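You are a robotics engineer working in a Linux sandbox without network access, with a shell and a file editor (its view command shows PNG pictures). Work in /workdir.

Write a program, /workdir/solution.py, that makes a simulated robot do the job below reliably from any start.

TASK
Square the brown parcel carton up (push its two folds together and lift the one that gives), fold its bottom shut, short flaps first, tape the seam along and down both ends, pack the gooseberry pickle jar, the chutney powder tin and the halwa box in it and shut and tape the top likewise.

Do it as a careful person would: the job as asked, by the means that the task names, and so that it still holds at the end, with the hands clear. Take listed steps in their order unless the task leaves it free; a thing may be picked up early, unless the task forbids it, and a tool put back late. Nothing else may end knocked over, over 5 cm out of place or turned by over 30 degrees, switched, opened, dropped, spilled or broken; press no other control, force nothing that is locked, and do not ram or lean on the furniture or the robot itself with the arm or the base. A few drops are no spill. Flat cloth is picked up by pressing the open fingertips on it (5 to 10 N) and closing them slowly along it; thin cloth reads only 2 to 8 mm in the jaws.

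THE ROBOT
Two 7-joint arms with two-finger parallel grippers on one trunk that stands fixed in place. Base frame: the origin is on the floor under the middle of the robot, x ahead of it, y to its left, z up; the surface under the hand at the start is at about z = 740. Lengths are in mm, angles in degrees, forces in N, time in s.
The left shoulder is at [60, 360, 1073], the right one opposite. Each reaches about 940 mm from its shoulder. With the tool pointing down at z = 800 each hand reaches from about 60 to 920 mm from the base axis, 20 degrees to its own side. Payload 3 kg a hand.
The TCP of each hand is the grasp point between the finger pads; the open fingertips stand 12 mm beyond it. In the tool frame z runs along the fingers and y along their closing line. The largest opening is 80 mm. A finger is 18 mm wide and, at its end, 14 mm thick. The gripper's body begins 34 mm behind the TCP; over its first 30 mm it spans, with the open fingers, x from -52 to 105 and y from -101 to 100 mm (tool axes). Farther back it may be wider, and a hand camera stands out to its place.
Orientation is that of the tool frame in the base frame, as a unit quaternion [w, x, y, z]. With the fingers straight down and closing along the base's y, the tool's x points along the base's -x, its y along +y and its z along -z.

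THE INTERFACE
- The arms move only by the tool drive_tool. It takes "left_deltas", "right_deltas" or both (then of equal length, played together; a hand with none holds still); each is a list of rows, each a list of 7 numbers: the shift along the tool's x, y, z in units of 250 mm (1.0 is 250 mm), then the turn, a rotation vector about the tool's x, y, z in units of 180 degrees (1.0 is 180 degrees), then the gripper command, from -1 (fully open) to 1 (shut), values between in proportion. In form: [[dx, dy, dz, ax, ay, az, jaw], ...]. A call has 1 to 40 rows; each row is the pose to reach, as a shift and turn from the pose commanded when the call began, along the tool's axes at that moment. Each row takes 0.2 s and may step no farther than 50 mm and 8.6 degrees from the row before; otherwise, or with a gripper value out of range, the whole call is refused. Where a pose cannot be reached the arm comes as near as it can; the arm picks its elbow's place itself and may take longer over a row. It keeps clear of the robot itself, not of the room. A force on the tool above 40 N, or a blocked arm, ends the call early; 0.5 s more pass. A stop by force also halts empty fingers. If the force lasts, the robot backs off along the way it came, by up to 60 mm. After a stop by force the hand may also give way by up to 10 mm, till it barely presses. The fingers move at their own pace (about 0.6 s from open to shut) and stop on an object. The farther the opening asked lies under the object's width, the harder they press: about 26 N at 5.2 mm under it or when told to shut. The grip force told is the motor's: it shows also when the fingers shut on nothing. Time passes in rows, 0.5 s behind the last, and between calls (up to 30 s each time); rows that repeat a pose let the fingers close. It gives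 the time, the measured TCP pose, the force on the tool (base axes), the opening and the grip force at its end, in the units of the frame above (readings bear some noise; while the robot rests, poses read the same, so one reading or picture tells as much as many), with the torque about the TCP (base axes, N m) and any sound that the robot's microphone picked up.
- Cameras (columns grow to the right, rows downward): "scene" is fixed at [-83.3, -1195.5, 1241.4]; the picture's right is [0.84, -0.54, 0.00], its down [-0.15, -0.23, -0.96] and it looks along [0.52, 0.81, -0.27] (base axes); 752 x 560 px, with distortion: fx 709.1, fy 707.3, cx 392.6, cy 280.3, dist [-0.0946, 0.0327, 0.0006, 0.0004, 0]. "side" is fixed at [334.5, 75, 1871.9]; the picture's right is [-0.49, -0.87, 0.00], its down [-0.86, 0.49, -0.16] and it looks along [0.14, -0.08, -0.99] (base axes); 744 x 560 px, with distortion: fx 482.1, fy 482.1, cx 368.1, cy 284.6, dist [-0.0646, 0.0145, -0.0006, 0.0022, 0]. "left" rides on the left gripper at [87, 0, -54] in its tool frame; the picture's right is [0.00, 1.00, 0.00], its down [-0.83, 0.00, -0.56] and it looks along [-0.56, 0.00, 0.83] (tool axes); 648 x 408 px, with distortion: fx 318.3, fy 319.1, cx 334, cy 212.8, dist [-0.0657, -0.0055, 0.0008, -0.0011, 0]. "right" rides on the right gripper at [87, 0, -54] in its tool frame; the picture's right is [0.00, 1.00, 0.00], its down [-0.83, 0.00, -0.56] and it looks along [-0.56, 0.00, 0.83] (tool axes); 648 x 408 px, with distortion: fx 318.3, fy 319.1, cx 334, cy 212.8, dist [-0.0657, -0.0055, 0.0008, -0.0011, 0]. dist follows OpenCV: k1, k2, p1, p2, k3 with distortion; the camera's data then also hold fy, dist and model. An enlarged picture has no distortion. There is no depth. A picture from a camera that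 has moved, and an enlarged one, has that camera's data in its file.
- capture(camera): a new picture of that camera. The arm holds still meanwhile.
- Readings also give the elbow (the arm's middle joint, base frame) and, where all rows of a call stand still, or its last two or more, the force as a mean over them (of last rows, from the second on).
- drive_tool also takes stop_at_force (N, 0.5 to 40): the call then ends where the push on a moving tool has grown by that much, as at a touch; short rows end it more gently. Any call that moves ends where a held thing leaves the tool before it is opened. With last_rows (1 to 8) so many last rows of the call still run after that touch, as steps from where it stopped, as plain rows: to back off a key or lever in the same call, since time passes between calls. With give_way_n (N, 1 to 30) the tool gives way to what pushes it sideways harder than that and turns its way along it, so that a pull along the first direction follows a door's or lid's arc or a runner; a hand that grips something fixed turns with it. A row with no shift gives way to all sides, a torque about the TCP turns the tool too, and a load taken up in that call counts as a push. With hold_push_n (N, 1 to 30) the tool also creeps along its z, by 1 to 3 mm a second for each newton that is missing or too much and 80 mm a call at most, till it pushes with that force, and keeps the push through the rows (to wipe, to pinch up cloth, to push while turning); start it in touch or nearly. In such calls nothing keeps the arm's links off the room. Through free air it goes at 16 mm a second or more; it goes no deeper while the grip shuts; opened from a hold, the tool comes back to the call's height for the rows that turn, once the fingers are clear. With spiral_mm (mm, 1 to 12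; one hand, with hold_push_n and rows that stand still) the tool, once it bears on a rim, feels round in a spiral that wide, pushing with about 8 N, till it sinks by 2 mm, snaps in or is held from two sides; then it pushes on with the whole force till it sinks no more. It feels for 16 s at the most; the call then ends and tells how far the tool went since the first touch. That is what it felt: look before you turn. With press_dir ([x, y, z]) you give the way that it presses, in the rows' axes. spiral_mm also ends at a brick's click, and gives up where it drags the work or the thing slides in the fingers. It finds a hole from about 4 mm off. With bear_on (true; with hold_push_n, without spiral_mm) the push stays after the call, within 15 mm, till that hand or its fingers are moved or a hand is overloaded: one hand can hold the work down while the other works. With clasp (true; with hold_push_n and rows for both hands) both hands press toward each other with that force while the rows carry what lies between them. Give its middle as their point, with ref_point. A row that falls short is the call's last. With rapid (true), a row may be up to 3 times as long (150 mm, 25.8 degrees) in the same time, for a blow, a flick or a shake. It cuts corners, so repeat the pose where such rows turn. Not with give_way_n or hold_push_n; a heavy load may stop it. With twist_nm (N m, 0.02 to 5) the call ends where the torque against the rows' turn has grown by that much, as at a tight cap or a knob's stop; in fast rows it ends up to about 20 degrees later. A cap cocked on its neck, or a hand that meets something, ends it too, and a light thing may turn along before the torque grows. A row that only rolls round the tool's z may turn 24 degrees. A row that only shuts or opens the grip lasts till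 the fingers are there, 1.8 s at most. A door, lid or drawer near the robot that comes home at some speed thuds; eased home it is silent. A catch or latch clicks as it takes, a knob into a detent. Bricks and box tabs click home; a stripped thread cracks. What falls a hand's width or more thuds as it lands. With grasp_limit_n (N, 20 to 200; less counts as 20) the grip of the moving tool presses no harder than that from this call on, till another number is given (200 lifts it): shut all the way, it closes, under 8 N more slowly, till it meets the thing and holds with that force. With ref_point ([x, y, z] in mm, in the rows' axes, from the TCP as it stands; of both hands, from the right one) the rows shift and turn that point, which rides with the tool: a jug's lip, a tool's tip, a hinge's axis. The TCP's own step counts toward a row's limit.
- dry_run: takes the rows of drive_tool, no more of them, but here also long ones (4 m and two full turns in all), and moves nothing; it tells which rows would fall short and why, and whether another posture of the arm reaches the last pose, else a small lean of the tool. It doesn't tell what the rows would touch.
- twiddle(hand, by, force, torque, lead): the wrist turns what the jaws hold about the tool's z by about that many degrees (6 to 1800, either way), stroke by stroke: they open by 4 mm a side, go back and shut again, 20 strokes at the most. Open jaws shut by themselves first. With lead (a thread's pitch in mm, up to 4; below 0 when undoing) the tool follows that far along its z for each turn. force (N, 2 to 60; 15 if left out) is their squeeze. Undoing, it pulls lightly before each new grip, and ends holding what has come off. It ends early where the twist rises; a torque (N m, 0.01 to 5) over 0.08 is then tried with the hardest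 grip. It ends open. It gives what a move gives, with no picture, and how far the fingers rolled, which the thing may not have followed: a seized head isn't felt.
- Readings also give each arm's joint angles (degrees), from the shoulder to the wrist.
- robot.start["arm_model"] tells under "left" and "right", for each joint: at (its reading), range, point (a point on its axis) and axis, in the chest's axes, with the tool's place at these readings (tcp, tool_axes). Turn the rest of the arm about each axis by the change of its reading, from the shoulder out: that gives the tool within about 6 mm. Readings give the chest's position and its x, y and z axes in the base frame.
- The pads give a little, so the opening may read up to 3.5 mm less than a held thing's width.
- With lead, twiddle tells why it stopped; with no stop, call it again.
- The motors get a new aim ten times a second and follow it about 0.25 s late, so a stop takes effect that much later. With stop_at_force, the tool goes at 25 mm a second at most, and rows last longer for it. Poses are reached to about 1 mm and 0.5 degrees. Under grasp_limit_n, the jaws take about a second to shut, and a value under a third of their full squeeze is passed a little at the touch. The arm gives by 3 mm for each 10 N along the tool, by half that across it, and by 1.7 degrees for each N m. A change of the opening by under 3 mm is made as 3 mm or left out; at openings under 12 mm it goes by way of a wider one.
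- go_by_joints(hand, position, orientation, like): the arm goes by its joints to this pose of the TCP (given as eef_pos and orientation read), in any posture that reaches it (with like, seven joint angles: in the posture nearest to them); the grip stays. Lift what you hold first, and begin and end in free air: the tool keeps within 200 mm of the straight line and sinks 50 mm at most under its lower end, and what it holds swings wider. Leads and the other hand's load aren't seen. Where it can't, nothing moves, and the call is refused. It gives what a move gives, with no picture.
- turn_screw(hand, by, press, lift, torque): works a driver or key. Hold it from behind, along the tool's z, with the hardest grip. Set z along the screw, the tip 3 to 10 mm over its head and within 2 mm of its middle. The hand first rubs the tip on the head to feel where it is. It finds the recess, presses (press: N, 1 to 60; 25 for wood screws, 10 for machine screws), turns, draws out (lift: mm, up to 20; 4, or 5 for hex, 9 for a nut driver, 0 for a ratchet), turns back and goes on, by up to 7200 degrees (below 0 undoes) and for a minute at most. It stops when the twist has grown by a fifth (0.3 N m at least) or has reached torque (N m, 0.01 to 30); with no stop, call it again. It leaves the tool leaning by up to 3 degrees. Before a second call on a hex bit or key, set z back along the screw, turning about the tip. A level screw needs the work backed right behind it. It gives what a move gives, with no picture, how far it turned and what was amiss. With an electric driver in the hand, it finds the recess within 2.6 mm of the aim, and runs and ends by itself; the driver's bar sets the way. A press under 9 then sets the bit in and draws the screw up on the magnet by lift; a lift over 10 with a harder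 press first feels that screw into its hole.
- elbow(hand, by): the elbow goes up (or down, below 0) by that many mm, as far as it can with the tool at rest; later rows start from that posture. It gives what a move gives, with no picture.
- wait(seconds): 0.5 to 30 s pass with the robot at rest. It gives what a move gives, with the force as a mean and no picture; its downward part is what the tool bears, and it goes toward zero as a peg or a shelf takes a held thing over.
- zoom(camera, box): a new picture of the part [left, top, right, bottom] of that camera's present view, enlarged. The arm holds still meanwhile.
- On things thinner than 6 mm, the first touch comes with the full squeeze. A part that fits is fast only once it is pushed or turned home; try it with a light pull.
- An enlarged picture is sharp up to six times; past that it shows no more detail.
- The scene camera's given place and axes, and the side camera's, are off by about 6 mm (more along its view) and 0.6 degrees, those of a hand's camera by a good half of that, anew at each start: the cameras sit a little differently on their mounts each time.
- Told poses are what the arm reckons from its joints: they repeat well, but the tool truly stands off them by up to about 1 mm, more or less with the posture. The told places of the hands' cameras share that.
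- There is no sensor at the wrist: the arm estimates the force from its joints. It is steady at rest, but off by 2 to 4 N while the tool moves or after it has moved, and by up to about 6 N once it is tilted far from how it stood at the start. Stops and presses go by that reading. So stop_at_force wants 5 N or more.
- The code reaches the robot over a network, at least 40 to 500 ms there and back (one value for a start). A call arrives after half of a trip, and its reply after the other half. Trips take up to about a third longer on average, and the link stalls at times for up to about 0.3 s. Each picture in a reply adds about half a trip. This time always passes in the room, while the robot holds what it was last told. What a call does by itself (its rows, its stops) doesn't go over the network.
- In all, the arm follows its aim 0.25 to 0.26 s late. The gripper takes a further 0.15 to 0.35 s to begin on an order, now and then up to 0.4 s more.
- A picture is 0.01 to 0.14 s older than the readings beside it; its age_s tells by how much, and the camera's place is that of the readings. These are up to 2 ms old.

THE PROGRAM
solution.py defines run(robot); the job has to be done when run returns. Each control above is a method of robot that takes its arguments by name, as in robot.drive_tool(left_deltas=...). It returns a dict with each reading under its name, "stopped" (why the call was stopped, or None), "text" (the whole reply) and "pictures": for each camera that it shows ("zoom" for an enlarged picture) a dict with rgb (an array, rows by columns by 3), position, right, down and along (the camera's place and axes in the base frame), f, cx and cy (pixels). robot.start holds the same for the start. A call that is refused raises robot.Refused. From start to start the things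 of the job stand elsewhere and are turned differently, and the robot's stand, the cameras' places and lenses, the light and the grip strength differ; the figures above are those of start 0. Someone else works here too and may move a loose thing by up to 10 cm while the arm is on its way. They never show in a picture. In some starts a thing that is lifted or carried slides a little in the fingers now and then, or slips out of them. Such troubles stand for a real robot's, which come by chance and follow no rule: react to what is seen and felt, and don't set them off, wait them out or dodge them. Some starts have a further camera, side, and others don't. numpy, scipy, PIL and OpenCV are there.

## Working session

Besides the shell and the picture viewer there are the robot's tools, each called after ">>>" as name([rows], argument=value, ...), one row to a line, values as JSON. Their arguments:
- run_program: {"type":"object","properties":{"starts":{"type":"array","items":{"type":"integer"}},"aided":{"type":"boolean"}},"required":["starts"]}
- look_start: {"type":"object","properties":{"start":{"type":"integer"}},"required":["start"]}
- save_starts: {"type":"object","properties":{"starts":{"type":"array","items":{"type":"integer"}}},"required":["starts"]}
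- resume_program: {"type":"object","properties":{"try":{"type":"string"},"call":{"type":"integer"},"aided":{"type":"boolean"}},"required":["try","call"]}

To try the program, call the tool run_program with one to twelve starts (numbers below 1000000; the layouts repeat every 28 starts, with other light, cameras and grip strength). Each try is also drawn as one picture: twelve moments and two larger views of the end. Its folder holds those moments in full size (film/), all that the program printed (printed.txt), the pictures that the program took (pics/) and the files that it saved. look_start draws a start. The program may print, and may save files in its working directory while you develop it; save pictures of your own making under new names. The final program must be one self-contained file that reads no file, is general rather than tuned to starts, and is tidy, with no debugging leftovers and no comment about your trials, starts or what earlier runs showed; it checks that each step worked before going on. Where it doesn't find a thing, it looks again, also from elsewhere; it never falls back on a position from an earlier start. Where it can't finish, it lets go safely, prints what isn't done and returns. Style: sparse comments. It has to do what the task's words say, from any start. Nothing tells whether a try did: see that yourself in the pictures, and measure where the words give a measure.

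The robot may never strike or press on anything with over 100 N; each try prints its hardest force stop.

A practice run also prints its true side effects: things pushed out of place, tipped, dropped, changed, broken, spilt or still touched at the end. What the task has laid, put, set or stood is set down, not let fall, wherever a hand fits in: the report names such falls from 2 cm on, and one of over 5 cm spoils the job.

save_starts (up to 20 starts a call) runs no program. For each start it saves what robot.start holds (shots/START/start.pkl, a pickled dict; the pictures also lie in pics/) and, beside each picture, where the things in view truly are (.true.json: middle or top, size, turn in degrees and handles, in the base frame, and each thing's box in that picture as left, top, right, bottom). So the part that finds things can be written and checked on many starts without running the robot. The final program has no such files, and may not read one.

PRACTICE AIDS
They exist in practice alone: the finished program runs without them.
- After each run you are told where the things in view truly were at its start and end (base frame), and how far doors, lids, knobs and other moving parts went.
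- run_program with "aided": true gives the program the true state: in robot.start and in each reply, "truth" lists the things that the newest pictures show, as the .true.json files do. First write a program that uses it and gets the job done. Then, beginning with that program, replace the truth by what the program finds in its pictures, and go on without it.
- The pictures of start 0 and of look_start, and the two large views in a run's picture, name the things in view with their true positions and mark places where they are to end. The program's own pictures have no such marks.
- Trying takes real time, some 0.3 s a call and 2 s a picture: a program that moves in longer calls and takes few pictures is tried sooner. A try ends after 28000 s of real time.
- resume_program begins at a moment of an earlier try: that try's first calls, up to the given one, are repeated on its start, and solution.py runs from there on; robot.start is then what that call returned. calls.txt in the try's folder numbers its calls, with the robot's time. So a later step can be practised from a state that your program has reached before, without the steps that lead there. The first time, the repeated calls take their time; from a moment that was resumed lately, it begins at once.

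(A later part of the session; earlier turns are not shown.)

```bash
cd /workdir && cat p/20_rig.py p/35_ways.py; cat dev/hold2.py; cat dev/mk.sh
```

```text
# ---------------------------------------------------------------- motion

class Blocked(Failed):
    """A move ended early."""


class Refused(Blocked):
    """A move was not begun."""


def key(left=None, right=None, step=45, turn=8):
    """One waypoint of a way; a hand without a pose holds still. step and turn set the speed."""
    return {'left': left, 'right': right, 'step': step, 'turn': turn}


def pair(pose_of, step=45, turn=8):
    return key(pose_of(-1), pose_of(1), step, turn)


def jaws(pose, opening):
    return pose[0], pose[1], opening


def tracks(way):
    """The poses of each hand that the way uses, in step with each other and closely spaced."""
    poses = {h: [k[h] for k in way] for h in HANDS if any(k[h] for k in way)}
    for own in poses.values():
        for i, pose in enumerate(own):
            own[i] = pose or (own[i - 1] if i else next(p for p in own if p))
    out = {h: own[:1] for h, own in poses.items()}
    for i in range(1, len(way)):
        rows = max(row_count(own[i - 1], own[i], 50, 15) for own in poses.values())
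        for h, own in poses.items():
            out[h] += between(own[i - 1], own[i], rows)
    return out


def unwound(turns):
    """The rotation vectors (in half turns), continued past a half turn without a jump."""
    out = turns[:1]
    for turn in turns[1:]:
        out.append(min((turn, turn - 2 * turn / (np.linalg.norm(turn) + 1e-9)), key=lambda t: np.linalg.norm(t - out[-1])))
    return out


def shortfall(text):
    """By how much, in mm, a reply says that poses are missed; a degree counts as 4 mm."""
    return max((float(mm) + 4 * float(deg) for mm, deg in re.findall(r'short by ([\d.]+) mm and ([\d.]+)', text)), default=math.inf)


class Rig:
    """The robot, driven by hand poses in the base frame."""

    def __init__(self, robot, ground):
        self.robot, self.reply, self.ground = robot, robot.start, ground
        self.arms = {h: Arm(robot.start, h) for h in HANDS}
        self.aim = {h: jaws(self.pose(h), 80) for h in HANDS}
        self.load = dict.fromkeys(HANDS)
        self.heard = ''

    def pose(self, hand):
        w, x, y, z = self.reply[hand + '_orientation']
        return V(*self.reply[hand + '_eef_pos']), Rotation.from_quat([x, y, z, w]).as_matrix()

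    def joints(self, hand):
        return V(*self.reply[hand + '_joint angles'])

    def opening(self, hand):
        return self.reply[hand + '_grip_width']

    def send(self, control, **arguments):
        try:
            self.reply = getattr(self.robot, control)(**arguments)
        except self.robot.Refused as refusal:
            raise Refused(str(refusal)) from None
        self.heard += ' '.join(line for line in self.reply['text'].split('\n') if line.startswith('heard'))

    def hears(self, sound, way, **options):
        """Follow the way and tell whether the sound came meanwhile."""
        self.heard = ''
        self.follow(way, **options)
        return sound in self.heard

    def resume(self, hands):
        for h in hands:
            self.aim[h] = jaws(self.pose(h), self.aim[h][2])

    def follow(self, way, **options):
        """Drive along the way. Returns False if stop_at_force ended it."""
        rows = {h: [] for h in HANDS if any(k[h] for k in way)}
        at = {h: self.aim[h] for h in rows}
        for k in way:
            to = {h: (*k[h], at[h][2])[:3] if k[h] else at[h] for h in rows}
            count = max(row_count(at[h], to[h], k['step'], k['turn']) for h in rows)
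            for h in rows:
                rows[h] += [jaws(pose, to[h][2]) for pose in between(at[h], to[h], count)]
            at = to
        total = max(map(len, rows.values()), default=0)
        return all(self.drive({h: own[i:i + 40] for h, own in rows.items()}, options) for i in range(0, total, 40))

    def deltas(self, rows):
        deltas = {}
        for h, own in rows.items():
            origin, axes, _ = self.aim[h]
            turns = unwound([rotvec(axes.T @ R) / math.pi for _, R, _ in own])
            deltas[h + '_deltas'] = [[*(axes.T @ (p - origin) / 250).tolist(), *turn.tolist(), 1 - w / 40]
                                     for (p, _, w), turn in zip(own, turns)]
        return deltas

    def drive(self, rows, options):
        self.send('drive_tool', **self.deltas(rows), **options)
        self.aim.update({h: own[-1] for h, own in rows.items()})
        why, short = self.reply['stopped'], 'out of reach' in self.reply['text']
        missed = 'hold_push_n' not in options and any(np.linalg.norm(self.pose(h)[0] - self.aim[h][0]) > 20 for h in rows)
        if short or 'hold_push_n' in options:
            self.resume(rows)
        if missed or short and shortfall(self.reply['text']) > 20:
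            why = why or 'a pose is out of reach'
        if not why:
            return True
        self.resume(rows)
        if 'stop_at_force' in options and 'limit' not in why and 'force' in why:
            return False
        for h in rows:
            if self.opening(h) < 10 or 'left the tool' in why and f'{h} hand' in why:
                self.load[h] = None
        raise Blocked(why)

    def solid(self, hand, q):
        body = self.arms[hand].body(q)
        if self.load[hand] is None:
            return body
        return np.vstack([body, placed(self.load[hand], self.arms[hand].forward(q))])

    def room(self, hand, postures):
        """How near the arm's links come to the table and what stands on it."""
        links = np.vstack([self.arms[hand].body(q)[11:LINKS] for q in postures])
        return min(self.ground.clearance(links), (links[:, 2] - links[:, 3]).min() - TABLE - 20)

    def neutral(self, hand, pose):
        """The pose; or, at its place, one that lets an empty hand make a wide turn to it the right way round."""
        wide = self.load[hand] is None and np.linalg.norm(rotvec(self.aim[hand][1].T @ pose[1])) > 2
        return pose[0], DOWN if wide else pose[1]

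    def postures(self, hand, track, afresh):
        """Ways for the arm to follow the track, best first: (worth, postures, whether it needs a change of posture)."""
        arm, now = self.arms[hand], self.joints(hand)
        lead, lead_margin = arm.follow(now, [self.pose(hand), self.neutral(hand, track[0]), track[0]])
        starts, middle = [(lead[-1], False)] * (lead_margin > 0 and not afresh), len(track) // 2
        seeds = V(0, 0, 20, 120, 0, 70, -20) + np.random.default_rng(1).normal(size=(24, 7)) * V(40, 35, 40, 20, 60, 25, 90)
        for seed in seeds:
            q, margin = arm.solve(np.clip(seed, arm.low, arm.high), track[middle], relax=25, steps=40)
            if margin > 0:
                q, margin = arm.solve(arm.follow(q, track[middle::-1])[0][-1], track[0], relax=6)
                if margin > 0 and all(abs(q - other).max() > 12 for other, _ in starts):
                    starts.append((q, True))
        found = []
        for q, change in starts:
            qs, margin = arm.follow(q, track)
            effort = change * (6 + 0.01 * abs(q - now).sum()) + 0.02 * (abs(q[0]) + abs(q[2]))
            found.append((min(margin, self.room(hand, qs) / 3, 22) - effort, qs, change))
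        return sorted(found, key=lambda f: -f[0])[:6]

    def easiest(self, ways, enough=math.inf):
        """The way that suits the arms best, or the first that suits them well enough."""
        def worth(way):
            return min(max((found[0] for found in self.postures(h, track, False)), default=-math.inf) for h, track in tracks(way).items())

        return int(np.argmax([min(worth(way), enough) for way in ways]))

    def plan(self, way, failed, afresh):
        """The changes of posture, by hand, that suit the way best, keep the arms apart and avoid the failed sets."""
        choices = {h: [(worth, qs[0], change, [self.solid(h, q) for q in qs]) for worth, qs, change in self.postures(h, track, afresh)]
                   for h, track in tracks(way).items()}

        def worth(chosen):
            own = [choice[0] for choice in chosen.values()]
            if len(own) > 1:
                apart = min(min(gap(a[:LINKS], b), gap(a, b[:LINKS])) for a, b in zip(chosen['left'][3], chosen['right'][3]))
                own.append(min(apart - 25, 40) / 2)
            return min(own) + 0.1 * sum(own) - 30 * sum(all(abs(chosen[h][1] - q).max() < 10 for h, q in bad.items()) for bad in failed)

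        sets = [dict(zip(choices, chosen)) for chosen in itertools.product(*choices.values())]
        if not sets:
            raise Blocked('no posture reaches the work')
        return {h: choice[1] for h, choice in max(sets, key=worth).items() if choice[2]}

    def make_way(self, hand, postures):
        """Move the other hand aside while the arm would come near it in these postures."""
        other, solids = HANDS[hand == 'left'], [self.solid(hand, q) for q in postures]
        for x, aside in ((420, 450), (380, 580), (300, 700)):
            p, R, _ = self.aim[other]
            if -SIDE[other] * p[1] < aside - 10 and min(gap(solid, self.solid(other, self.joints(other))) for solid in solids) < 60:
                self.follow([key(**{other: (V(x, -SIDE[other] * aside, max(p[2], TABLE + 400)), R)})])

    def change_posture(self, hand, posture):
        """Go to the posture by the joints, in legs along a route that stays high."""
        arm, now = self.arms[hand], self.joints(hand)
        posture = np.clip(posture, arm.low + 14, arm.high - 14)

        def legs(via):
            return np.vstack([np.linspace(a, b, 2 + int(abs(b - a).max() / 15))[1:] for a, b in ((now, via), (via, posture))])

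        def worth(via):
            moving = np.vstack([self.solid(hand, q)[LINKS - 3:] for q in legs(via)])
            room = min(self.ground.clearance(moving), (moving[:, 2] - moving[:, 3]).min() - TABLE - 130, moving[:, 0].min() - 180)
            return min(room, 60) - 0.1 * np.linalg.norm(via - middle)

        middle = (now + posture) / 2
        noise = np.random.default_rng(1).normal(size=(30, 7)) * V(20, 20, 20, 20, 30, 30, 10)
        route = legs(max(np.clip(np.vstack([middle, middle + noise]), arm.low + 18, arm.high - 18), key=worth))
        self.make_way(hand, route)
        while len(route):
            count = next(n for n in range(len(route), 0, -1) if n == 1 or arm.keeps_close(self.joints(hand), route[:n]))
            p, R = arm.forward(route[count - 1])[:2]
            x, y, z, w = Rotation.from_matrix(R).as_quat().tolist()
            self.send('go_by_joints', hand=hand, position=p.tolist(), orientation=[w, x, y, z], like=route[count - 1].tolist())
            self.resume([hand])
            if self.reply['stopped']:
                raise Blocked(self.reply['stopped'])
            route = route[count:]

    def faults(self, lead, way, tolerance):
        """The sets of present postures at the way's start, by hand, in which the lead and the way cannot be followed."""
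        track, start = tracks(lead + way), len(next(iter(tracks(lead + way[:1]).values())))
        postures = {h: self.arms[h].follow(self.joints(h), [self.pose(h)] + own)[0][1:] for h, own in track.items()}
        if len(track) == 1:
            self.make_way(*next(iter(postures.items())))
        chosen = np.unique(np.linspace(0, len(next(iter(track.values()))) - 1, 40).round().astype(int))
        text = self.rehearse({h: [own[i] for i in chosen] for h, own in track.items()})
        if shortfall(text) < tolerance:
            text = ''
        if 'other arm' in text:
            return [{h: postures[h][start - 1] for h in track}]
        return [{h: postures[h][start - 1]} for h in track
                if f'{h} hand would fall short' in text or self.room(h, postures[h]) < 5 - tolerance / 2]

    def rehearse(self, rows):
        """What the robot says about the rows, or about as many of them as it takes."""
        try:
            return self.robot.dry_run(**self.deltas({h: [jaws(pose, 80) for pose in own] for h, own in rows.items()}))['text']
        except self.robot.Refused:
            count = len(next(iter(rows.values()))) * 4 // 5
            return self.rehearse({h: own[:count] for h, own in rows.items()}) if count else ''

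    def enter(self, way, spot, afresh=False):
        """Bring the hands to the way's start, in fit postures and by way of high poses on their own sides of the spot."""
        outer, failed = {}, []
        self.resume(HANDS)
        for h, ((p, R, *_), *_) in tracks(way).items():
            y = spot.c[1] - SIDE[h] * max(190, SIDE[h] * (spot.c[1] - p[1]))
            hanging = 0 if self.load[h] is None else -(self.load[h][:, :3] @ R[2] - self.load[h][:, 3]).min()
            outer[h] = V(np.clip(p[0], 350, 520), y, max(p[2], TABLE + max(350, 265 + hanging))), R
        way = [key(**outer), key(**{h: next(k[h] for k in way if k[h]) for h in outer})] + way
        for tolerance in (0, 0, 0, 8, 14, 20):
            for h, posture in self.plan(way, failed, afresh and not failed).items() if failed or afresh else ():
                try:
                    self.change_posture(h, posture)
                except Refused:
                    failed.append({h: posture})
            lead = [key(**{h: self.neutral(h, pose) for h, pose in outer.items()})]
            faults = self.faults(lead, way, tolerance)
            if not faults:
                return self.follow(lead + way[:2])
            failed += faults
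        raise Blocked('no posture suits the work')

    def withdraw(self):
        """Let go of everything but a load, back off, rise and uncross the arms."""
        self.resume(HANDS)
        loose, back, high = {}, {}, {}
        apart = unit((self.aim['right'][0] - self.aim['left'][0]) * V(1, 1, 0)) * all(p[2] < TABLE + 250 for p, _, _ in self.aim.values())
        for h, (p, R, _) in self.aim.items():
            empty = self.load[h] is None
            loose[h] = p + apart * SIDE[h] * 15 * empty, R, min(80, self.opening(h) + 14) * empty
            back[h] = loose[h][0] - R[:, 2] * 40 * empty * (p[2] < TABLE + 250), R
            high[h] = V(*back[h][0][:2], max(back[h][0][2], TABLE + (270 if empty else 420))), R
        way = [key(**loose, step=6)] * 3 + [key(**back, step=15), key(**high, step=30)]
        p, R = high['left']
        if p[1] < high['right'][0][1] + 150:
            way += [key((V(min(p[0], 330), y, p[2]), R)) for y in (p[1], 300)]
        for stretch in (way[:4], way[4:5], way[5:]):
            with contextlib.suppress(Blocked):
                self.follow(stretch)




# ---------------------------------------------------------------- ways

def dragging_way(route):
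    """The right fingertips press on the flat carton and slide it along the route: (approach, touch, slide, retreat)."""
    def on(spot, z, step=45, turn=8):
        return key(right=jaws(tip_at(spot.at(70, 0, z), frame(-UP, -spot.n)), 80), step=step, turn=turn)

    return ([on(route[0], 120), on(route[0], 22)], [on(route[0], 8, 1.5)],
            [on(spot, 12, 14, 3) for spot in route[:1] * 6 + route], [on(route[-1], 120)])
< truncated lines 300-364 >
...p=20), key(jaws(around, 40)),
           key(jaws(carry[0], 30), step=8), key(jaws(carry[0], 0))]
    way += [key(pose, step=25) for pose in carry[1:]] + [key(down, step=4), key(jaws(down, 40))]
    return way + [key(shifted(down, UP * z - goal.e * s), step=30) for s, z in ((15, 30), (70, 90))]


def creasing_way(box, shut, angles=(0, 0)):
    """Both hands fold the short flaps in: (approach, press, retreat).

    Until its bottom is shut the carton is skewed, and a finger of each hand stands beside a long flap to keep it from spinning.
    """
    hinge, reach, low, aside, opening = (99, 22, 30, 0, 0) if shut else (168, 28, 18, 44, 64)

    def at(inset, dz, slope, step=45, aslant=0):
        insets = [inset + aslant * sind(min(0, angle)) for angle in angles]
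        return pair(lambda side: jaws(crease_pose(box, side, hinge, insets[side > 0], dz, slope, aside), opening), step)

    return ([at(-32, 120, 55, 45, 70), at(-32, 35, 37, 45, 70), at(-12, 35, 30, 10),
             at(0, 35, low + 4, 6), at(12, 32, low + 2, 6), at(reach - 4, 26, low, 6)],
            [at(reach, 16, low, 5), at(reach, -8, low, 5)],
            [at(reach - 4, 30, low, 12), at(-5, 45, 30, 15), at(-32, 120, 55)])


def folding_way(box, hinge, angles):
    """The left hand keeps the short flaps down while the right folds the far flap, then folds the near one."""
    def push(side, lean):
        def at(angle, reach, lean, x, back=0, out=0, dz=0):
            return jaws(shifted(flap_pose(box, side, hinge + 4, angle, reach, lean, x, back), side * box.n * out + UP * dz), 30)

        if angles[side > 0] < -12:
            before = [at(-75, 70, 15, -9, 14, 14, 130), at(-75, 70, 15, -9, 14, 14), at(-50, 70, 15, -9, 14), at(-25, 70, 15, -9, 14),
                      at(-8, 70, 25, -9, 2), at(10, 70, lean, -3)]
        else:
            before = [at(0, 70, lean, 3, 0, 30, 70), at(0, 70, lean, 3, 0, 22), at(0, 70, lean, 3), at(15, 70, lean, 0)]
        stroke = [at(30, 70, lean, -2), at(45, 70, lean, -3), at(60, 46, lean, 9), at(75, 35, lean, 9), at(90, 28, lean, 9, dz=-4)]
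        return before[:2], before[2:] + stroke, [at(60, 35, lean, 9), at(40, 45, lean, -9, 0, 20, 90)]

    def keeper(z, n=-28):
        return jaws(keeper_pose(box, hinge + z, n, 6), 80)

    far, near = push(1, 40), push(-1, 38)
    way = [key(keeper(110), far[0][0]), key(keeper(48)), key(keeper(-8), step=12), key(right=far[0][1])]
    way += [key(right=pose, step=9, turn=4) for pose in far[1]]
    way += [key(keeper(40), step=20), key(keeper(95, -45))] + [key(pose) for pose in near[0]]
    way += [key(pose, step=9, turn=4) for pose in near[1] + near[1][-1:] * 15]
    return way + [key(near[2][0], far[2][0], 12), key(near[2][1], far[2][1], 30)]


def gun_pose(gun, lift=0.0, hold=Hold()):
    """Right hand holding the gun where it lies on its side."""
    return gun.at(144 - hold.along, -17.5, 29 - hold.above + lift), rot(UP, gun.yaw) @ hold.tool


def over_gun(gun):
    return key(right=jaws(gun_pose(gun.moved(-60), 220, Hold(0)), 60))


def gripping_way(gun):
    """The fingers slide along the handle up to the roll, which keeps the gun from swivelling: (approach, descend, grip, lift)."""
    def at(s, lift, opening, step=45):
        return key(right=jaws(gun_pose(gun.moved(s), lift), opening), step=step)

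    return ([at(-16, 55, 60)], [at(-16, 0, 60, 5)], [*[at(-16, 0, 30)] * 4, at(4, 0, 30, 4), at(4, 0, 0)],
            [at(4, 30, 0, 8), at(0, 330, 0, 25)])


def tipping_way(foot, pitch, goal, camera, roll):
    """A gun that stands on the rim of its roll is taken by the roll's top, brought beside goal and tipped onto its plate.

    camera and roll are 1 or -1. The parts are those of gripping_way.
    """
    def at(spot, tilt=0, out=0, lift=0, opening=0, step=18):
        along, turn = rot(spot.n, pitch - 8) @ UP, rot(spot.e, tilt)
        grip = spot.at(0, -29, lift) + turn @ (spot.n * 29 + UP * 50 + along * (34 + out))
        return key(right=(grip, turn @ frame(-along, camera * spot.e), opening), step=step)

    end, turn = goal.moved(36, 90), (goal.yaw - foot.yaw) % 360 - 360 * (roll < 0)
    carry = [at(Spot(*(foot.c + t * (end.c - foot.c))[:2], foot.yaw + t * turn), lift=12) for t in np.linspace(0, 1, 7)]
    return ([at(foot, 0, out, 0, 80, 45) for out in (180, 60)], [at(foot, opening=80, step=5)], [at(foot)],
            carry + [at(end, tilt, lift=3, step=8) for tilt in range(0, 46, 9)])


def flipping_way(gun, goal, camera, roll):
    """A fallen gun is raised by its handle's end till it hangs, turned, and trailed down onto its plate at goal.

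    It swivels in the fingers meanwhile. camera and roll are 1 or -1. The parts are those of gripping_way.
    """
    def at(spot, angle, lean, side, lift=0, opening=0, step=18):
        R = frame(spot.e * sind(lean) - UP * cosd(lean), side * spot.e)
        return key(right=(spot.at(152 - 280 * cosd(angle), 0, 280 * sind(angle) + lift), R, opening), step=step)

    start, end = gun.moved(0, 17.5), goal.moved(0, -17.5)
    turn = (goal.yaw + 180 - gun.yaw) % 360 - 360 * (roll < 0)
    hanging = [Spot(*end.at(-60)[:2] - 152 * heading(yaw)[:2], yaw) for yaw in gun.yaw + np.linspace(0, turn, 7)]
    lean = 45 if camera < 0 else 33
    flip = [at(start.moved(6 - angle), angle, 20, camera) for angle in range(10, 71, 10)]
    flip += [at(spot, 90, 0, camera, 40, step=30) for spot in hanging]
    flip += [at(end.moved(0.6 * angle - 14), angle, lean, -camera, 35 if angle > 80 else 2) for angle in np.linspace(86, 6, 11)]
    return ([at(start, 6, 20, camera, lift, 60, 45) for lift in (200, 55)], [at(start, 6, 20, camera, 0, 60, 5)],
            [at(start, 6, 20, camera)], flip)


WALL_DEPTHS = (10, 26, 42)  # where the tape is pressed onto an end wall, below the edge


def taping_way(box, top, hold):
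    """The left hand holds the flaps while the gun goes up one end, along the seam and down the other, in stages."""
    def roller(s, z, pitch, step=45, turn=8, n=0):
        return key(right=roller_pose(box, hold, s, top + z, pitch, n), step=step, turn=turn)

    def holder(s, z, n=0, step=45, opening=54):
        return key(jaws(seam_pose(box, s, top + z, 12 * (s < 0), n), opening), step=step)

    passing, facing = np.interp(box.c[0], [450, 590], [-70, -170]), heading(box.yaw + 15)
    showing = roller(130, 90, 30, n=passing)['right']
    watching = showing[0] - facing * 200 + UP * 110, frame(facing * sind(35) - UP * cosd(35), -facing), 76
    return {
        'show': [key(watching, showing)],
        'hold': [holder(-400, 300 - top, -200), roller(-150, 90, 20, n=passing), roller(-150, -43, 20, 30), holder(-200, 180, -260),
                 holder(20, 100, -180, 45, 76), holder(40, 58, -90, 45, 76),
                 holder(40, 52, 0, 25, 76), holder(70, 34, 0, 10, 76)],
        # The fingers close as they descend, so that they keep their places on the turning flaps.
        'land': [holder(70, 44 * cosd(a) - 1, 0, 3, 144 - 88 * sind(a)) for a in range(50, 91, 8)] + [holder(70, -5, 0, 2)],
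        **{('near', z): [roller(-150, -z, 20, 15), roller(-101, -z, 4, turn=17), roller(-101, -z, 4), roller(-125, -z, 12)]
           for z in WALL_DEPTHS[::-1]},
        'over': [roller(-120, 18, 14, 12), roller(-96, 18, 10, 12), roller(-96, 12, 10, 6)],
        'begin': [roller(-96, 10, 10), roller(-93, 10, 10, 1), roller(-70, 10, 8, 5)],
        'let go': [holder(70, 20, 0, 12), holder(70, 28, -110, 30), holder(-20, 50, -205)],
        'along': [roller(20, 10, 12, 5), roller(96, 10, 18, 5)],
        'round': [roller(104, 16, 25, 6), roller(120, 12, 50, 20), roller(122, -9, 82, 20), holder(-70, 25, -130), holder(-70, 15, 0, 30)],
        'land again': [holder(-70, -5, 0, 2.5)],
        'close in': [roller(116, -9, 82, 6)],
        **{('far', z): [roller(114, -z, 82, 4)] * 3 for z in WALL_DEPTHS},
        'cut': [roller(128, -43, 80, 8), roller(165, -40, 40, 12), roller(250, -35, 15, 12)],
        'clear': [holder(-70, 40, 0, 20), key(holder(-70, 200, -120)['left'], roller(250, 210 - top, 15)['right'])],
    }


def nudging_way(box, goal, z, slope, squeeze, back=0):
    """Both hands slide the standing carton to goal by its end walls."""
    def at(spot, squeeze, z, step):
        return pair(lambda side: jaws(nudge_pose(spot, side, squeeze, z, slope, back), 70 - back / 2), step, 3)

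    return ([at(box, -35, z + 120, 45), at(box, -20, z, 45)] + [at(spot, squeeze, z, 9) for spot in route_between(box, goal)]
            + [at(goal, -15, z, 9), at(goal, -35, z + 120, 30)])


def turning_way(box, goal):
    """Both hands turn the upturned carton to goal, clasp its ends and roll it onto its far side."""
    def clasp(tilt, lift, squeeze, step=8):
        return pair(lambda side: jaws(clasp_pose(goal, side, tilt, lift, squeeze), 26), step, 5 if step < 20 else 8)

    way = nudging_way(box, goal, 150, 66, 0)[:-1]
    way += [clasp(0, 0, -20, 45), clasp(0, 0, -3), clasp(0, 0, 4, 3)] + [clasp(tilt, 12, 4) for tilt in np.linspace(0, 90, 13)]
    return way + [clasp(90, 0, 4, 5), clasp(90, 1, -5), clasp(90, 45, -20, 15), clasp(90, 200, -50, 45)]


def spreading_way(box):
    """Both hands bend the long top flaps outwards, out of the way of the packing."""
    def at(angle, out=0, dz=0, step=9):
        return pair(lambda side: jaws(spread_pose(box, side, angle, out, dz), 50), step)

    return ([at(0, 30, 90, 45), at(0, -18, 35, 45), at(0, -18, 15, 15), at(0, -8, 0, 15)]
            + [at(a) for a in (*range(0, 120, 10), 118, 100, 80, 60, 45)] + [at(45, 0, 130, 45)])


def item_pose(spot, z, lean):
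    """Left hand over an item, its camera towards spot.e and leaning that way; at full stretch it also leans back."""
    away = spot.c - V(60, 360, TABLE)
    back = np.interp(np.linalg.norm(away) - 4 * lean, [770, 850], [0, 20])
    return spot.at(0, 0, z), rot(np.cross(away, UP), back) @ frame(-UP * cosd(lean) - spot.e * sind(lean), spot.e)


def carrying_way(grip, width, down, back=UP, aslant=0):
    """The left hand comes from the direction back, takes an item at one pose and brings it to another: (take, carry, set down)."""
    def high(pose, step, turn):
        return key((V(*pose[0][:2], TABLE + 265), pose[1]), step=step, turn=turn)

    clear, over = shifted(grip, 130 * back), (down[0], rot(UP, aslant) @ down[1])
    return ([key(jaws(shifted(clear, 40 * UP), min(80, width + 20))), key(clear), key(shifted(grip, 30 * back)),
             key(grip, step=10), key(jaws(grip, 0))],
            [key(shifted(grip, 20 * UP), step=10), key(clear, step=30), high(clear, 30, 8),
             high(over, 35, 6), key(shifted(over, 75 * UP), step=25)],
            [key(down)])


def packing_way(spot, top, width, goal, lean):
    """The item is taken by its top. An upright hand goes into the carton aslant, to pass the edges of the short flaps."""
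    depth, release, aslant = (4, 81, 0) if lean else (7, 67, -16)
    return carrying_way(item_pose(spot, top - depth, lean), width, item_pose(goal, release, lean), UP, aslant)


def righting_way(spot, stand, lean):
    """A fallen item is taken across, near the end that is to be on top, and stood up."""
    grip = item_pose(spot.moved(14), 33, lean)
    return carrying_way(grip, 60, (stand.at(0, 0, 53), rot(UP, stand.yaw - spot.yaw) @ rot(spot.n, -90) @ grip[1]), -grip[1][:, 2])


def freeing_way(spot, stand, lean, side):
    """A fallen item that lies against something is taken by its ends and laid down in the open."""
    grip = item_pose(Spot(*spot.c[:2], spot.yaw + 90 * side), 35, lean)
    return carrying_way(grip, 70, (stand.at(0, 0, 37), rot(UP, stand.yaw - spot.yaw) @ grip[1]), -grip[1][:, 2])


def survey_key(x):
    """Both cameras look over the table."""
    return pair(lambda side: (V(x, -100 - side * 310, TABLE + 420), DOWN))


def near_key(spot):
    """Both cameras look at the spot slantwise."""
    return pair(lambda side: (spot.c + V(-150, -side * 150, 330), frame(-UP, heading(180 + side * 45))))


def ends_key(spot):
    """Each camera looks at an end wall of the standing carton."""
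    return pair(lambda side: (spot.at(side * 215, 0, 300), frame(-UP * cosd(10) - side * spot.e * sind(10), side * spot.e)))


def perch_key(spot):
    """Both cameras look down at the spot, each from its own side."""
    return pair(lambda side: (spot.c + V(-83, -side * 190, 476), frame(-UP, -side * Y)))
exec(open('/workdir/dev/sup.py').read().split("if __name__")[0])
import io
rows={}
for d in sorted(glob.glob('/workdir/runs/1*_start*')):
    r=d.split('/')[-1].split('_')[0]
    if not r.isdigit() or int(r)<103 or not os.path.exists(d+'/state1.pkl') or not os.path.exists(d+'/qlog.pkl'): continue
    shots=pickle.load(open(d+'/shots2.pkl','rb')); Q=pickle.load(open(d+'/qlog.pkl','rb'))
    if len(shots)<20: continue
    mounts=load(d+'/state1.pkl')[1]['mounts']; tint=View('left',shots[0]['pic'],np.zeros(6)).tint
    for s in shots:
        x=s['truth'].get('blue tape gun')
        if s['hand']!='left' or not x or x['centre'][2]<900 or not x.get('handles'): continue
        def cam(r): w,a,b,c=r['left_orientation']; return V(*r['left_eef_pos'])+Rotation.from_quat([a,b,c,w]).as_matrix()@V(87,0,-54)
        r=min((q[2] for q in Q),key=lambda r:np.linalg.norm(cam(r)-V(*s['pic']['position'])))
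        w,a,b,c=r['right_orientation']; p,R=V(*r['right_eef_pos']),Rotation.from_quat([a,b,c,w]).as_matrix()
        c,h=R.T@(V(*x['centre'])-p),R.T@(V(*x['handles'][0])-p); dd=c-h; H=Hold(math.degrees(math.atan2(dd[2],-dd[0]))); g=H.tool@c; T=V(H.tilt,g[0]+143.5,g[2])
        if np.linalg.norm(cam(r)-V(*s['pic']['position']))>2 or abs(T-V(18,180,0)).max()>40: continue
        for gain in (1,1.3):
            v=View('left',dict(s['pic'],rgb=np.minimum(s['pic']['rgb']*float(gain),255)),mounts['left'],tint); sm=cv2.GaussianBlur(v.rgb,(0,0),0.8); cool=chroma(sm)[0]-tint[0]; light=sm.mean(-1)
            for k,m in (('old',v.masks['blue']),('b',(cool>np.interp(sm[...,2],[200,245],[0.4,0.12]))&(light>25)),('c',(cool>np.interp(sm[...,2],[170,240],[0.4,0.0]))&(light>25))):
                v.masks['blue']=m
                with contextlib.redirect_stdout(io.StringIO()): E=Eyes.hold(v,(p,R))
                rows.setdefault((k,gain),[]).append((V(*dataclasses.astuple(E))-T if E else V(99,99,99),T,d.split('/')[-1]))
for k,v in sorted(rows.items()):
    e=np.array([x[0] for x in v]); ok=e[:,0]<90
    print(k,len(v),'none',(~ok).sum(),'mean',e[ok].mean(0).round(1),'sd',e[ok].std(0).round(1),'max',abs(e[ok]).max(0).round(1),v[int(np.argmax(abs(e[:,1])*ok))][2])
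print(np.sort(np.array([x[1] for x in v]),0)[[0,1,-3,-2,-1]].round(1))
#!/bin/bash
# mk.sh last [verbose] [run-folder step] [experiment]
cd /workdir; python3 dev/build.py dev/m_full.py
R=None; [ -n "$3" ] && R="'/workdir/runs/$3/state$4.pkl'" && python3 -c "import pickle;print('call',pickle.load(open($R,'rb'))['n'])"
echo "LAST,VERBOSE,RESUME=$1,${2:-0},$R" >> solution.py
[ -n "$5" ] && cat $5 >> solution.py; python3 -c "compile(open('solution.py').read(),'s','exec')"
```

```bash
cd /workdir && grep -n "class Hold" -A40 p/*.py | head -80; cat dev/x_2035.py; cat dev/m_full.py; sed -n 255,290p runs/139_start2035/calls.txt | cut -c1-220
```

```text
p/30_poses.py:70:class Hold:
p/30_poses.py-71-    """How the gun sits in the hand: the fingers' tilt against the roll's axis, and the roller's place along and above them."""
p/30_poses.py-72-    tilt: float = 18.4
p/30_poses.py-73-    along: float = 173.0
p/30_poses.py-74-    above: float = 0.0
p/30_poses.py-75-
p/30_poses.py-76-    @property
p/30_poses.py-77-    def tool(self):
p/30_poses.py-78-        return frame(V(sind(self.tilt), 0, -cosd(self.tilt)), -X)
p/30_poses.py-79-
p/30_poses.py-80-    @property
p/30_poses.py-81-    def roller(self):
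p/30_poses.py-82-        return V(self.along, -33, self.above)
p/30_poses.py-83-
p/30_poses.py-84-    def place(self, pose):
p/30_poses.py-85-        """The roller's middle and the gun's axes with the hand at this pose."""
p/30_poses.py-86-        axes = pose[1] @ self.tool.T
p/30_poses.py-87-        return pose[0] + axes @ self.roller, axes
p/30_poses.py-88-
p/30_poses.py-89-
p/30_poses.py-90-def roller_pose(box, hold, s, z, pitch, n=0.0):
p/30_poses.py-91-    """Right hand holding the gun with its roller across the seam; pitch 0 has the handle above the roller."""
p/30_poses.py-92-    x = -UP * cosd(pitch) - box.e * sind(pitch)
p/30_poses.py-93-    gun = np.column_stack([x, np.cross(box.n, x), box.n])
p/30_poses.py-94-    return box.at(s, n, z) - gun @ hold.roller, gun @ hold.tool
p/30_poses.py-95-
p/30_poses.py-96-
import warnings; warnings.simplefilter('ignore')
def run(robot):
    stt=pickle.load(open(RESUME,'rb')); px=Proxy(robot,280); px.start=dict(stt['start'],**{k:v for k,v in robot.start.items() if k not in('arm_model',)})
    job=Job(px); d=thaw(stt['job']); job.ground.__dict__.update(d.pop('ground').__dict__); job.__dict__.update(d); rig=job.rig
    rig.aim['right']=jaws(rig.pose('right'),0); rig.aim['left']=jaws(rig.pose('left'),54); rig.load['right']=GUN
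    print('box',sp(job.carton.spot),'edge',min(x for x in range(200,700,2) if job.ground.support(V(x,-150,740)[None])>0))
    H=st(job,'now',('scene','left','right')) or Hold()
    box=job.carton.spot; top=105
    for s in range(-50,97,21):
        w=[key(right=roller_pose(box,H,s,top+10,np.interp(s,[-70,20,96],[8,12,18])),step=5)]
        rig.follow(w,hold_push_n=9,press_dir=(rig.aim['right'][1].T@-UP).tolist())
        st(job,f's{s}',('scene','left'))

def freeze(o):
    if isinstance(o,dict): return {k:freeze(v) for k,v in o.items() if k!='pictures'}
    if isinstance(o,(list,tuple)): return type(o)(freeze(v) for v in o)
    if type(o).__name__ in ('Spot','Carton','Item','Arm','Ground','Hold'): return {'__c':type(o).__name__,'d':freeze(o.__dict__)}
    return o
def thaw(o):
    if isinstance(o,dict) and '__c' in o: x=object.__new__(globals()[o['__c']]); x.__dict__.update(thaw(o['d'])); return dataclasses.replace(x,short=(x.short,)*2,long=(x.long,)*2) if o['__c']=='Carton' and not isinstance(x.short,tuple) else x
    if isinstance(o,dict): return {k:thaw(v) for k,v in o.items()}
    if isinstance(o,(list,tuple)): return type(o)(thaw(v) for v in o)
    return o
QLOG=[]
class Proxy:
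    def __init__(s,robot,n): s.r,s.n,s.start,s.Refused,s.T,s.t,s.shots=robot,n,robot.start,robot.Refused,{},0,[]; s.fresh={}
    def __getattr__(s,name):
        def f(**k):
            s.n+=1
            try: r=getattr(s.r,name)(**k)
            except s.Refused as e: print(f'   #{s.n} REFUSED {name}: {e}',k.get('hand',''),V(*k.get('like',[])).round(),V(*k.get('position',[])).round()); raise
            s.t=r.get('t',s.t)
            if name in('drive_tool','go_by_joints'): QLOG.append((name,k,{a:b for a,b in r.items() if 'joint a' in a or 'eef' in a or 'orient' in a or a=='stopped'}))
            if name=='dry_run':
                if 'short' in r['text']: print(f'   #{s.n} dry',r['text'][:330].replace('\n',' '))
                return r
            if name=='capture':
                t=tdict(r.get('truth') or [])
                for nm,x in t.items():
                    if nm in s.T and 'centre' in x and not nm.startswith('carton ') and nm!='carton':
                        d=V(*x['centre'])-V(*s.T[nm]['centre'])
                        if np.linalg.norm(d)>8: print(f"   #{s.n} MOVED {nm[:10]} by{d} to{V(*x['centre'])} {x.get('foot_top_z')}")
                s.T.update(t); s.fresh.update(t)
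                s.shots.append(dict(n=s.n,hand=k['camera'],pic=r['pictures'][k['camera']],truth=t))
            elif name!='wait':
                s.fresh={}
                heard=' '.join(l for l in r['text'].split('\n') if l.startswith('heard'))
                if r['stopped'] or heard and VERBOSE is not None or VERBOSE or name=='go_by_joints':
                    rows=len(k.get('left_deltas') or k.get('right_deltas') or [])
                    print(f"   #{s.n} t{s.t:.0f} {name[:5]} {k.get('hand','')} {rows} L{V(*r['left_ft_force'])} {r['left_grip_width']:.0f} R{V(*r['right_ft_force'])} {r['right_grip_width']:.0f} {heard} {(r['stopped'] or '')[:90]}"+(f" q{V(*r[k['hand']+'_joint angles']).round()}" if 'hand' in k else ''))
            return r
        return f
def derr(a,b): d=a.c-b.c; return f'({d@b.e:.1f},{d@b.n:.1f},{wrap(a.yaw-b.yaw):.1f})'
def spy(job,px):
    eyes=job.eyes; fit,gun,item=eyes.fit_carton,eyes.gun,eyes.item
    def fit2(views,guess,*a,**k):
        c,q=fit(views,guess,*a,**k); o=f'  #{px.n} fit {cs(c)} q{q:.2f} from{derr(guess.spot,c.spot)}'
        try: t=true_carton(px.fresh,guess); o+=f' err{derr(c.spot,t.spot)} true th{t.angle:.0f} {"up" if t.standing else "ly"} {flaps(px.fresh)}'
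        except Exception as e: pass
        px.shots[-1].setdefault('fits',[]).append(freeze((guess,c,q,len(views),dict(eyes.mounts)))); print(o); return c,q
    def gun2(*a,**k):
        g=gun(*a,**k); x=px.fresh.get('blue tape gun')
        print(f'  #{px.n} gun',g and (sp(g.spot),g.fallen),x and g and derr(g.spot,Spot(*x['centre'][:2],x['yaw'])),x and x['centre']); return g
    def item2(views,name,*a,**k):
        i=item(views,name,*a,**k); x=px.fresh.get(name)
        print(f'  #{px.n} {name[:5]}',i and (sp(i.spot),i.top),x and i and (derr(i.spot,Spot(*x['centre'][:2],x['yaw'])),x['foot_top_z'][1]-740)); return i
    eyes.fit_carton,eyes.gun,eyes.item=fit2,gun2,item2
def run(robot):
    first=0; px=Proxy(robot,0); t0=time.time()
    if RESUME:
        st=pickle.load(open(RESUME,'rb')); first=st['step']; px.n=st['n']; px.start=dict(st['start'],**{k:v for k,v in robot.start.items() if k not in('arm_model',)})
    job=Job(px)
    if RESUME:
        d=thaw(st['job']); job.ground.__dict__.update(d.pop('ground').__dict__); job.__dict__.update(d); job.rig.__dict__.update(thaw(st['rig'])); job.eyes.mounts=st['mounts']; job.eyes.tints=st.get('tints') or dict.fromkeys(HANDS,(0.25,0.053))
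    spy(job,px)
    try:
        for i,(name,step,test) in enumerate(job.steps()):
            if i<first: continue
            pickle.dump(dict(step=i,n=px.n,start=freeze(px.start),mounts=job.eyes.mounts,tints=job.eyes.tints,job=freeze({k:v for k,v in job.__dict__.items() if k not in('rig','eyes','views')}),
                             rig=freeze({k:getattr(job.rig,k) for k in('aim','load')})),open(f'state{i}.pkl','wb'))
            if i>LAST: break
            print(f'== {i} {name} #{px.n} t{px.t:.0f} real{time.time()-t0:.0f}'); job.perform(step,test)
            if i==0: print('  work',sp(job.work))
    except Exception as e: print(traceback.format_exc()[-700:])
    print(f'== end #{px.n} t{px.t:.0f} real{time.time()-t0:.0f}')
    pickle.dump(px.shots,open('shots2.pkl','wb')); pickle.dump(QLOG,open('qlog.pkl','wb'))
def peek(job,tag='',cams=('side',)):
    px=job.rig.robot; px.fresh={}
    for c in cams: px.capture(camera=c)
    try: t=true_carton(px.fresh,job.carton); o=f'{derr(t.spot,job.carton.spot)} th{t.angle:.0f} {flaps(px.fresh)}'
    except Exception: o='?'
    print(f'  #{px.n} {tag} {o} L{job.rig.force("left")} {job.rig.opening("left"):.0f} R{job.rig.force("right")} {job.rig.opening("right"):.0f}')

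def true_hold(job):
    x=job.rig.robot.fresh.get('blue tape gun')
    if not x or not x.get('handles'): return None
    p,R=job.rig.pose('right'); c,h=R.T@(V(*x['centre'])-p),R.T@(V(*x['handles'][0])-p)
    d=c-h; tilt=math.degrees(math.atan2(d[2],-d[0])); H=Hold(tilt); g=H.tool@c
    H.along,H.above=g[0]+143.5,g[2]; H.y=(g[1],(H.tool@h)[1]); return H
def hs(H): return H and f'hold({H.tilt:.1f},{H.along:.1f},{H.above:.1f})'+(f' y{V(*H.y)}' if hasattr(H,'y') else '')
def loc(job,H):
    p,R=job.rig.pose('right'); b=job.carton.spot; d=p+R@H.tool.T@H.roller-b.c; return f'({d@b.e:.0f},{d@b.n:.0f},{d[2]-job.carton.hinge-6:.0f})'
def st(job,tag,cams=('right',)):
    b=job.carton.spot; rig=job.rig; px=rig.robot; T=V(*rig.reply['right_torque'])@b.n; w=rig.opening('right'); F={h:V(rig.force(h)@b.e,rig.force(h)@b.n,rig.force(h)[2]) for h in HANDS}; px.fresh={}
    for c in cams: px.capture(camera=c)
    try: t=true_carton(px.fresh,job.carton); o=f'{derr(t.spot,b)} {flaps({k:v for k,v in px.fresh.items() if ("back " in k or "front " in k) and ("top" in k)==job.carton.shut})}'
    except Exception: o=''
    H=true_hold(job); px.shots[-1]['hold']=freeze(H)
    print(f"  #{px.n} {tag} R{loc(job,H or Hold())} FR{F['right']} FL{F['left']} T{T:.2f} w{w:.1f} {hs(H)} {o} {rig.heard.replace('heard: ','')}"); rig.heard=''
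    return H
def keep(job,name,step):
    rig=job.rig
    pickle.dump(dict(step=step,n=rig.robot.n,start=freeze(rig.robot.start),mounts=job.eyes.mounts,tints=job.eyes.tints,job=freeze({k:v for k,v in job.__dict__.items() if k not in('rig','eyes','views')}),rig=freeze({k:getattr(rig,k) for k in('aim','load')})),open(f'state{name}.pkl','wb'))

def note(self,tag):
    if NOTES: h=self.rig.heard; st(self,f'{tag} {hs(self.hold)[4:]}'); self.rig.heard=h
NOTES=1
Job.note=note
Rig.force=lambda self,hand: V(*self.reply[hand+'_ft_force'])
255 573.0 s wait
256 573.0 s capture
257 574.5 s drive_tool
258 577.3 s drive_tool
259 581.0 s drive_tool
260 585.0 s drive_tool
261 589.3 s go_by_joints
262 590.5 s go_by_joints
263 592.1 s go_by_joints
264 594.1 s go_by_joints
265 594.3 s dry_run
266 596.6 s drive_tool
267 597.6 s wait
268 597.7 s capture
269 607.1 s drive_tool
270 612.3 s drive_tool
271 616.3 s drive_tool
272 617.0 s drive_tool
273 618.3 s drive_tool
274 619.4 s drive_tool
275 620.7 s drive_tool
276 621.6 s drive_tool
277 622.9 s drive_tool
278 624.5 s drive_tool
279 626.6 s drive_tool
280 629.2 s drive_tool
281 637.8 s drive_tool
282 640.1 s drive_tool
283 641.8 s drive_tool
284 641.9 s dry_run
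285 646.0 s drive_tool
286 648.8 s drive_tool
287 650.3 s drive_tool
288 653.7 s drive_tool
289 653.7 s dry_run
290 659.1 s drive_tool
```

```bash
cd /workdir && grep -h -H "^hold \[" runs/1*_start*/log.txt 2>/dev/null | sed 's/[][]/ /g' | awk '{ if ($4>181 || $4<165 || $5>4 || $5<-4) print }'; grep -h "^hold \[" runs/1*_start*/log.txt | wc -l; ls runs/139_start2035; cat runs/139_start2035/printed.txt; ls runs/140_start2035 | head -40
```

```text
runs/103_start57/log.txt:hold   18.1 177.5  -0.1  246 332
runs/103_start57/log.txt:hold   18.3 177.2  -0.4  220 294
runs/103_start58/log.txt:hold   18.5 181.1  -1.4  223 348
runs/103_start58/log.txt:hold   18.6 180.2  -1.6  229 318
runs/103_start58/log.txt:hold   18.3 196.9  -0.7  232 342
runs/103_start62/log.txt:hold   17.9 178.7   0.9  246 346
runs/103_start62/log.txt:hold   18.7 178.5   0.4  224 328
runs/103_start68/log.txt:hold   18.  195.5   0.2  233 320
runs/103_start68/log.txt:hold   18.1 178.1  -0.1  232 300
runs/103_start77/log.txt:hold   18.6 177.3  -0.8  222 312
runs/103_start77/log.txt:hold   18.5 177.8  -0.2  231 322
runs/103_start80/log.txt:hold   18.4 180.3  -0.2  227 340
runs/103_start80/log.txt:hold   18.6 180.9  -0.1  225 302
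runs/103_start80/log.txt:hold   18.  179.9   0.9  219 318
runs/105_start100/log.txt:hold   17.8 180.1   2.   235 322
runs/105_start100/log.txt:hold   18.1 188.5   2.2  220 296
runs/105_start101/log.txt:hold   18.  181.1  -1.2  210 294
runs/105_start101/log.txt:hold   18.1 180.3  -2.2  205 286
runs/105_start92/log.txt:hold   18.5 181.2   2.4  201 300
runs/105_start92/log.txt:hold   19.3 179.4   0.7  208 302
runs/105_start93/log.txt:hold   18.3 181.6   1.7  209 288
runs/105_start93/log.txt:hold   18.6 181.1   1.5  216 286
runs/105_start94/log.txt:hold   18.2 182.4   0.   204 296
runs/105_start94/log.txt:hold   18.3 185.6  -0.1  219 310
runs/105_start95/log.txt:hold   17.8 185.3   0.4  226 346
runs/105_start95/log.txt:hold   18.6 179.6  -0.4  234 332
runs/105_start98/log.txt:hold   17.5 197.5   0.4  227 314
runs/105_start98/log.txt:hold   18.3 180.   -1.2  236 310
runs/105_start99/log.txt:hold   18.4 179.7   0.2  210 312
runs/105_start99/log.txt:hold   19.1 178.8  -1.2  253 362
runs/107_start101/log.txt:hold   17.5 180.7  -0.7  204 280
runs/107_start102/log.txt:hold   18.8 178.3  -1.3  231 336
runs/107_start102/log.txt:hold   18.7 178.8  -1.   224 314
runs/107_start103/log.txt:hold   18.5 183.6  -1.2  182 294
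runs/107_start103/log.txt:hold   18.9 172.7  -2.3  186 312
runs/107_start104/log.txt:hold   18.1 187.2   0.6  227 334
runs/107_start104/log.txt:hold   18.7 181.4  -0.5  225 336
runs/107_start107/log.txt:hold   18.1 180.2   1.8  209 292
runs/107_start107/log.txt:hold   18.8 178.8   1.2  212 288
runs/107_start111/log.txt:hold   19.3 179.   -0.2  225 330
runs/107_start111/log.txt:hold   18.8 178.2   0.4  238 340
runs/111_start106/log.txt:hold   18.8 181.2   0.9  222 334
runs/111_start106/log.txt:hold   19.  179.9   0.8  243 330
runs/111_start112/log.txt:hold   18.1 178.5   1.5  223 306
runs/111_start112/log.txt:hold   18.1 179.5   2.   220 296
runs/111_start113/log.txt:hold   18.3 180.2  -1.3  221 304
runs/111_start113/log.txt:hold   18.3 180.1  -1.   219 307
runs/111_start114/log.txt:hold   18.1 182.3  -0.9  188 276
runs/111_start114/log.txt:hold   18.2 197.7  -0.5  213 300
runs/111_start115/log.txt:hold   18.3 179.9  -0.5  233 318
runs/111_start115/log.txt:hold   18.2 180.7   0.6  200 284
runs/111_start116/log.txt:hold   18.5 182.6  -0.1  229 344
runs/111_start116/log.txt:hold   18.6 180.5  -0.7  240 338
runs/111_start117/log.txt:hold   18.5 182.5   0.9  197 314
runs/111_start117/log.txt:hold   18.8 181.5   0.8  198 294
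runs/111_start118/log.txt:hold   17.3 195.5   3.9  231 326
runs/111_start118/log.txt:hold   18.5 178.5   1.8  212 298
runs/111_start119/log.txt:hold   18.3 178.8   2.   218 310
runs/111_start119/log.txt:hold   18.3 180.1   1.9  226 318
runs/111_start120/log.txt:hold   18.1 198.7   4.   233 354
runs/111_start120/log.txt:hold   18.5 179.8   1.6  237 334
runs/121_start117/log.txt:hold   19.1 181.6   0.8  198 296
runs/126_start133/log.txt:hold   18.8 178.6   0.   223 340
runs/126_start138/log.txt:hold   17.8 170.3   2.7  174 288
runs/127_start133/log.txt:hold   18.4 179.4   0.4  227 338
runs/130_start141/log.txt:hold   18.5 179.    0.5  241 320
runs/130_start141/log.txt:hold   18.3 179.1   0.8  236 334
runs/130_start147/log.txt:hold   17.6 197.1   2.7  210 302
runs/130_start147/log.txt:hold   18.4 185.2   1.2  211 274
runs/138_start2027/log.txt:hold   18.1 188.9   1.5  224 316
runs/138_start2027/log.txt:hold   18.7 180.2   0.7  209 282
runs/138_start2044/log.txt:hold   18.4 182.5   0.6  193 282
runs/138_start2044/log.txt:hold   18.2 180.6   0.6  209 286
runs/138_start2058/log.txt:hold   17.9 198.3  -0.9  234 324
runs/138_start2058/log.txt:hold   18.1 180.4  -1.4  236 316
runs/138_start2070/log.txt:hold   19.  170.6   0.4  199 330
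runs/138_start2070/log.txt:hold   18.6 173.    1.5  165 282
runs/138_start2100/log.txt:hold   18.5 179.8  -0.3  208 314
runs/138_start2100/log.txt:hold   18.1 179.   -0.   222 318
runs/138_start2105/log.txt:hold   19.1 178.3   0.4  202 334
runs/138_start2105/log.txt:hold   19.7 177.7  -0.9  223 336
runs/140_start148/log.txt:hold   19.2 179.3  -1.2  223 364
runs/140_start148/log.txt:hold   18.6 178.2  -0.7  231 364
runs/140_start2035/log.txt:hold   18.9 173.1  -1.5  170 302
runs/140_start2035/log.txt:hold   18.6 173.   -0.7  141 254
85
calls.txt
film
film.png
pics
printed.txt
solution.py
Interrupted: the roller has missed the carton
Stopped: the carton is not to be seen. Not done: tape the top; lay the tape gun aside
calls.txt
film
film.png
log.txt
pics
printed.txt
qlog.pkl
shots2.pkl
solution.py
state0.pkl
state1.pkl
state10.pkl
state11.pkl
state12.pkl
state13.pkl
state14.pkl
state15.pkl
state16.pkl
state17.pkl
state2.pkl
state3.pkl
state4.pkl
state5.pkl
state6.pkl
state7.pkl
state8.pkl
state9.pkl
```

```bash
cd /workdir && for s in 148 2068 194; do echo == $s; cat runs/139_start$s/printed.txt; done; ls runs/139_start148; ls runs | tail -20
```

```text
== 148
Interrupted: stopped in row 12 (left hand): the force on the tool passed its limit at 56 N (the readings are from after the stop); the commanded pose is now the measured one
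The carton is packed and taped.
== 2068
Interrupted: stopped in row 11 (right hand): the held thing left the tool; the commanded pose is now the measured one
Interrupted: stopped in row 12 (right hand): the held thing left the tool; the commanded pose is now the measured one
The carton is packed and taped.
== 194
Interrupted: stopped in row 7 (right hand): the held thing left the tool; the commanded pose is now the measured one
Interrupted: stopped in row 4 (right hand): the held thing left the tool; the commanded pose is now the measured one
The carton is packed and taped.
calls.txt
film
film.png
pics
printed.txt
solution.py
132_start141
138_start2027
138_start2044
138_start2058
138_start2070
138_start2100
138_start2105
139_start145
139_start148
139_start150
139_start169
139_start194
139_start2018
139_start2035
139_start2068
139_start2071
139_start2112
140_start148
140_start2035
141_start2035
```

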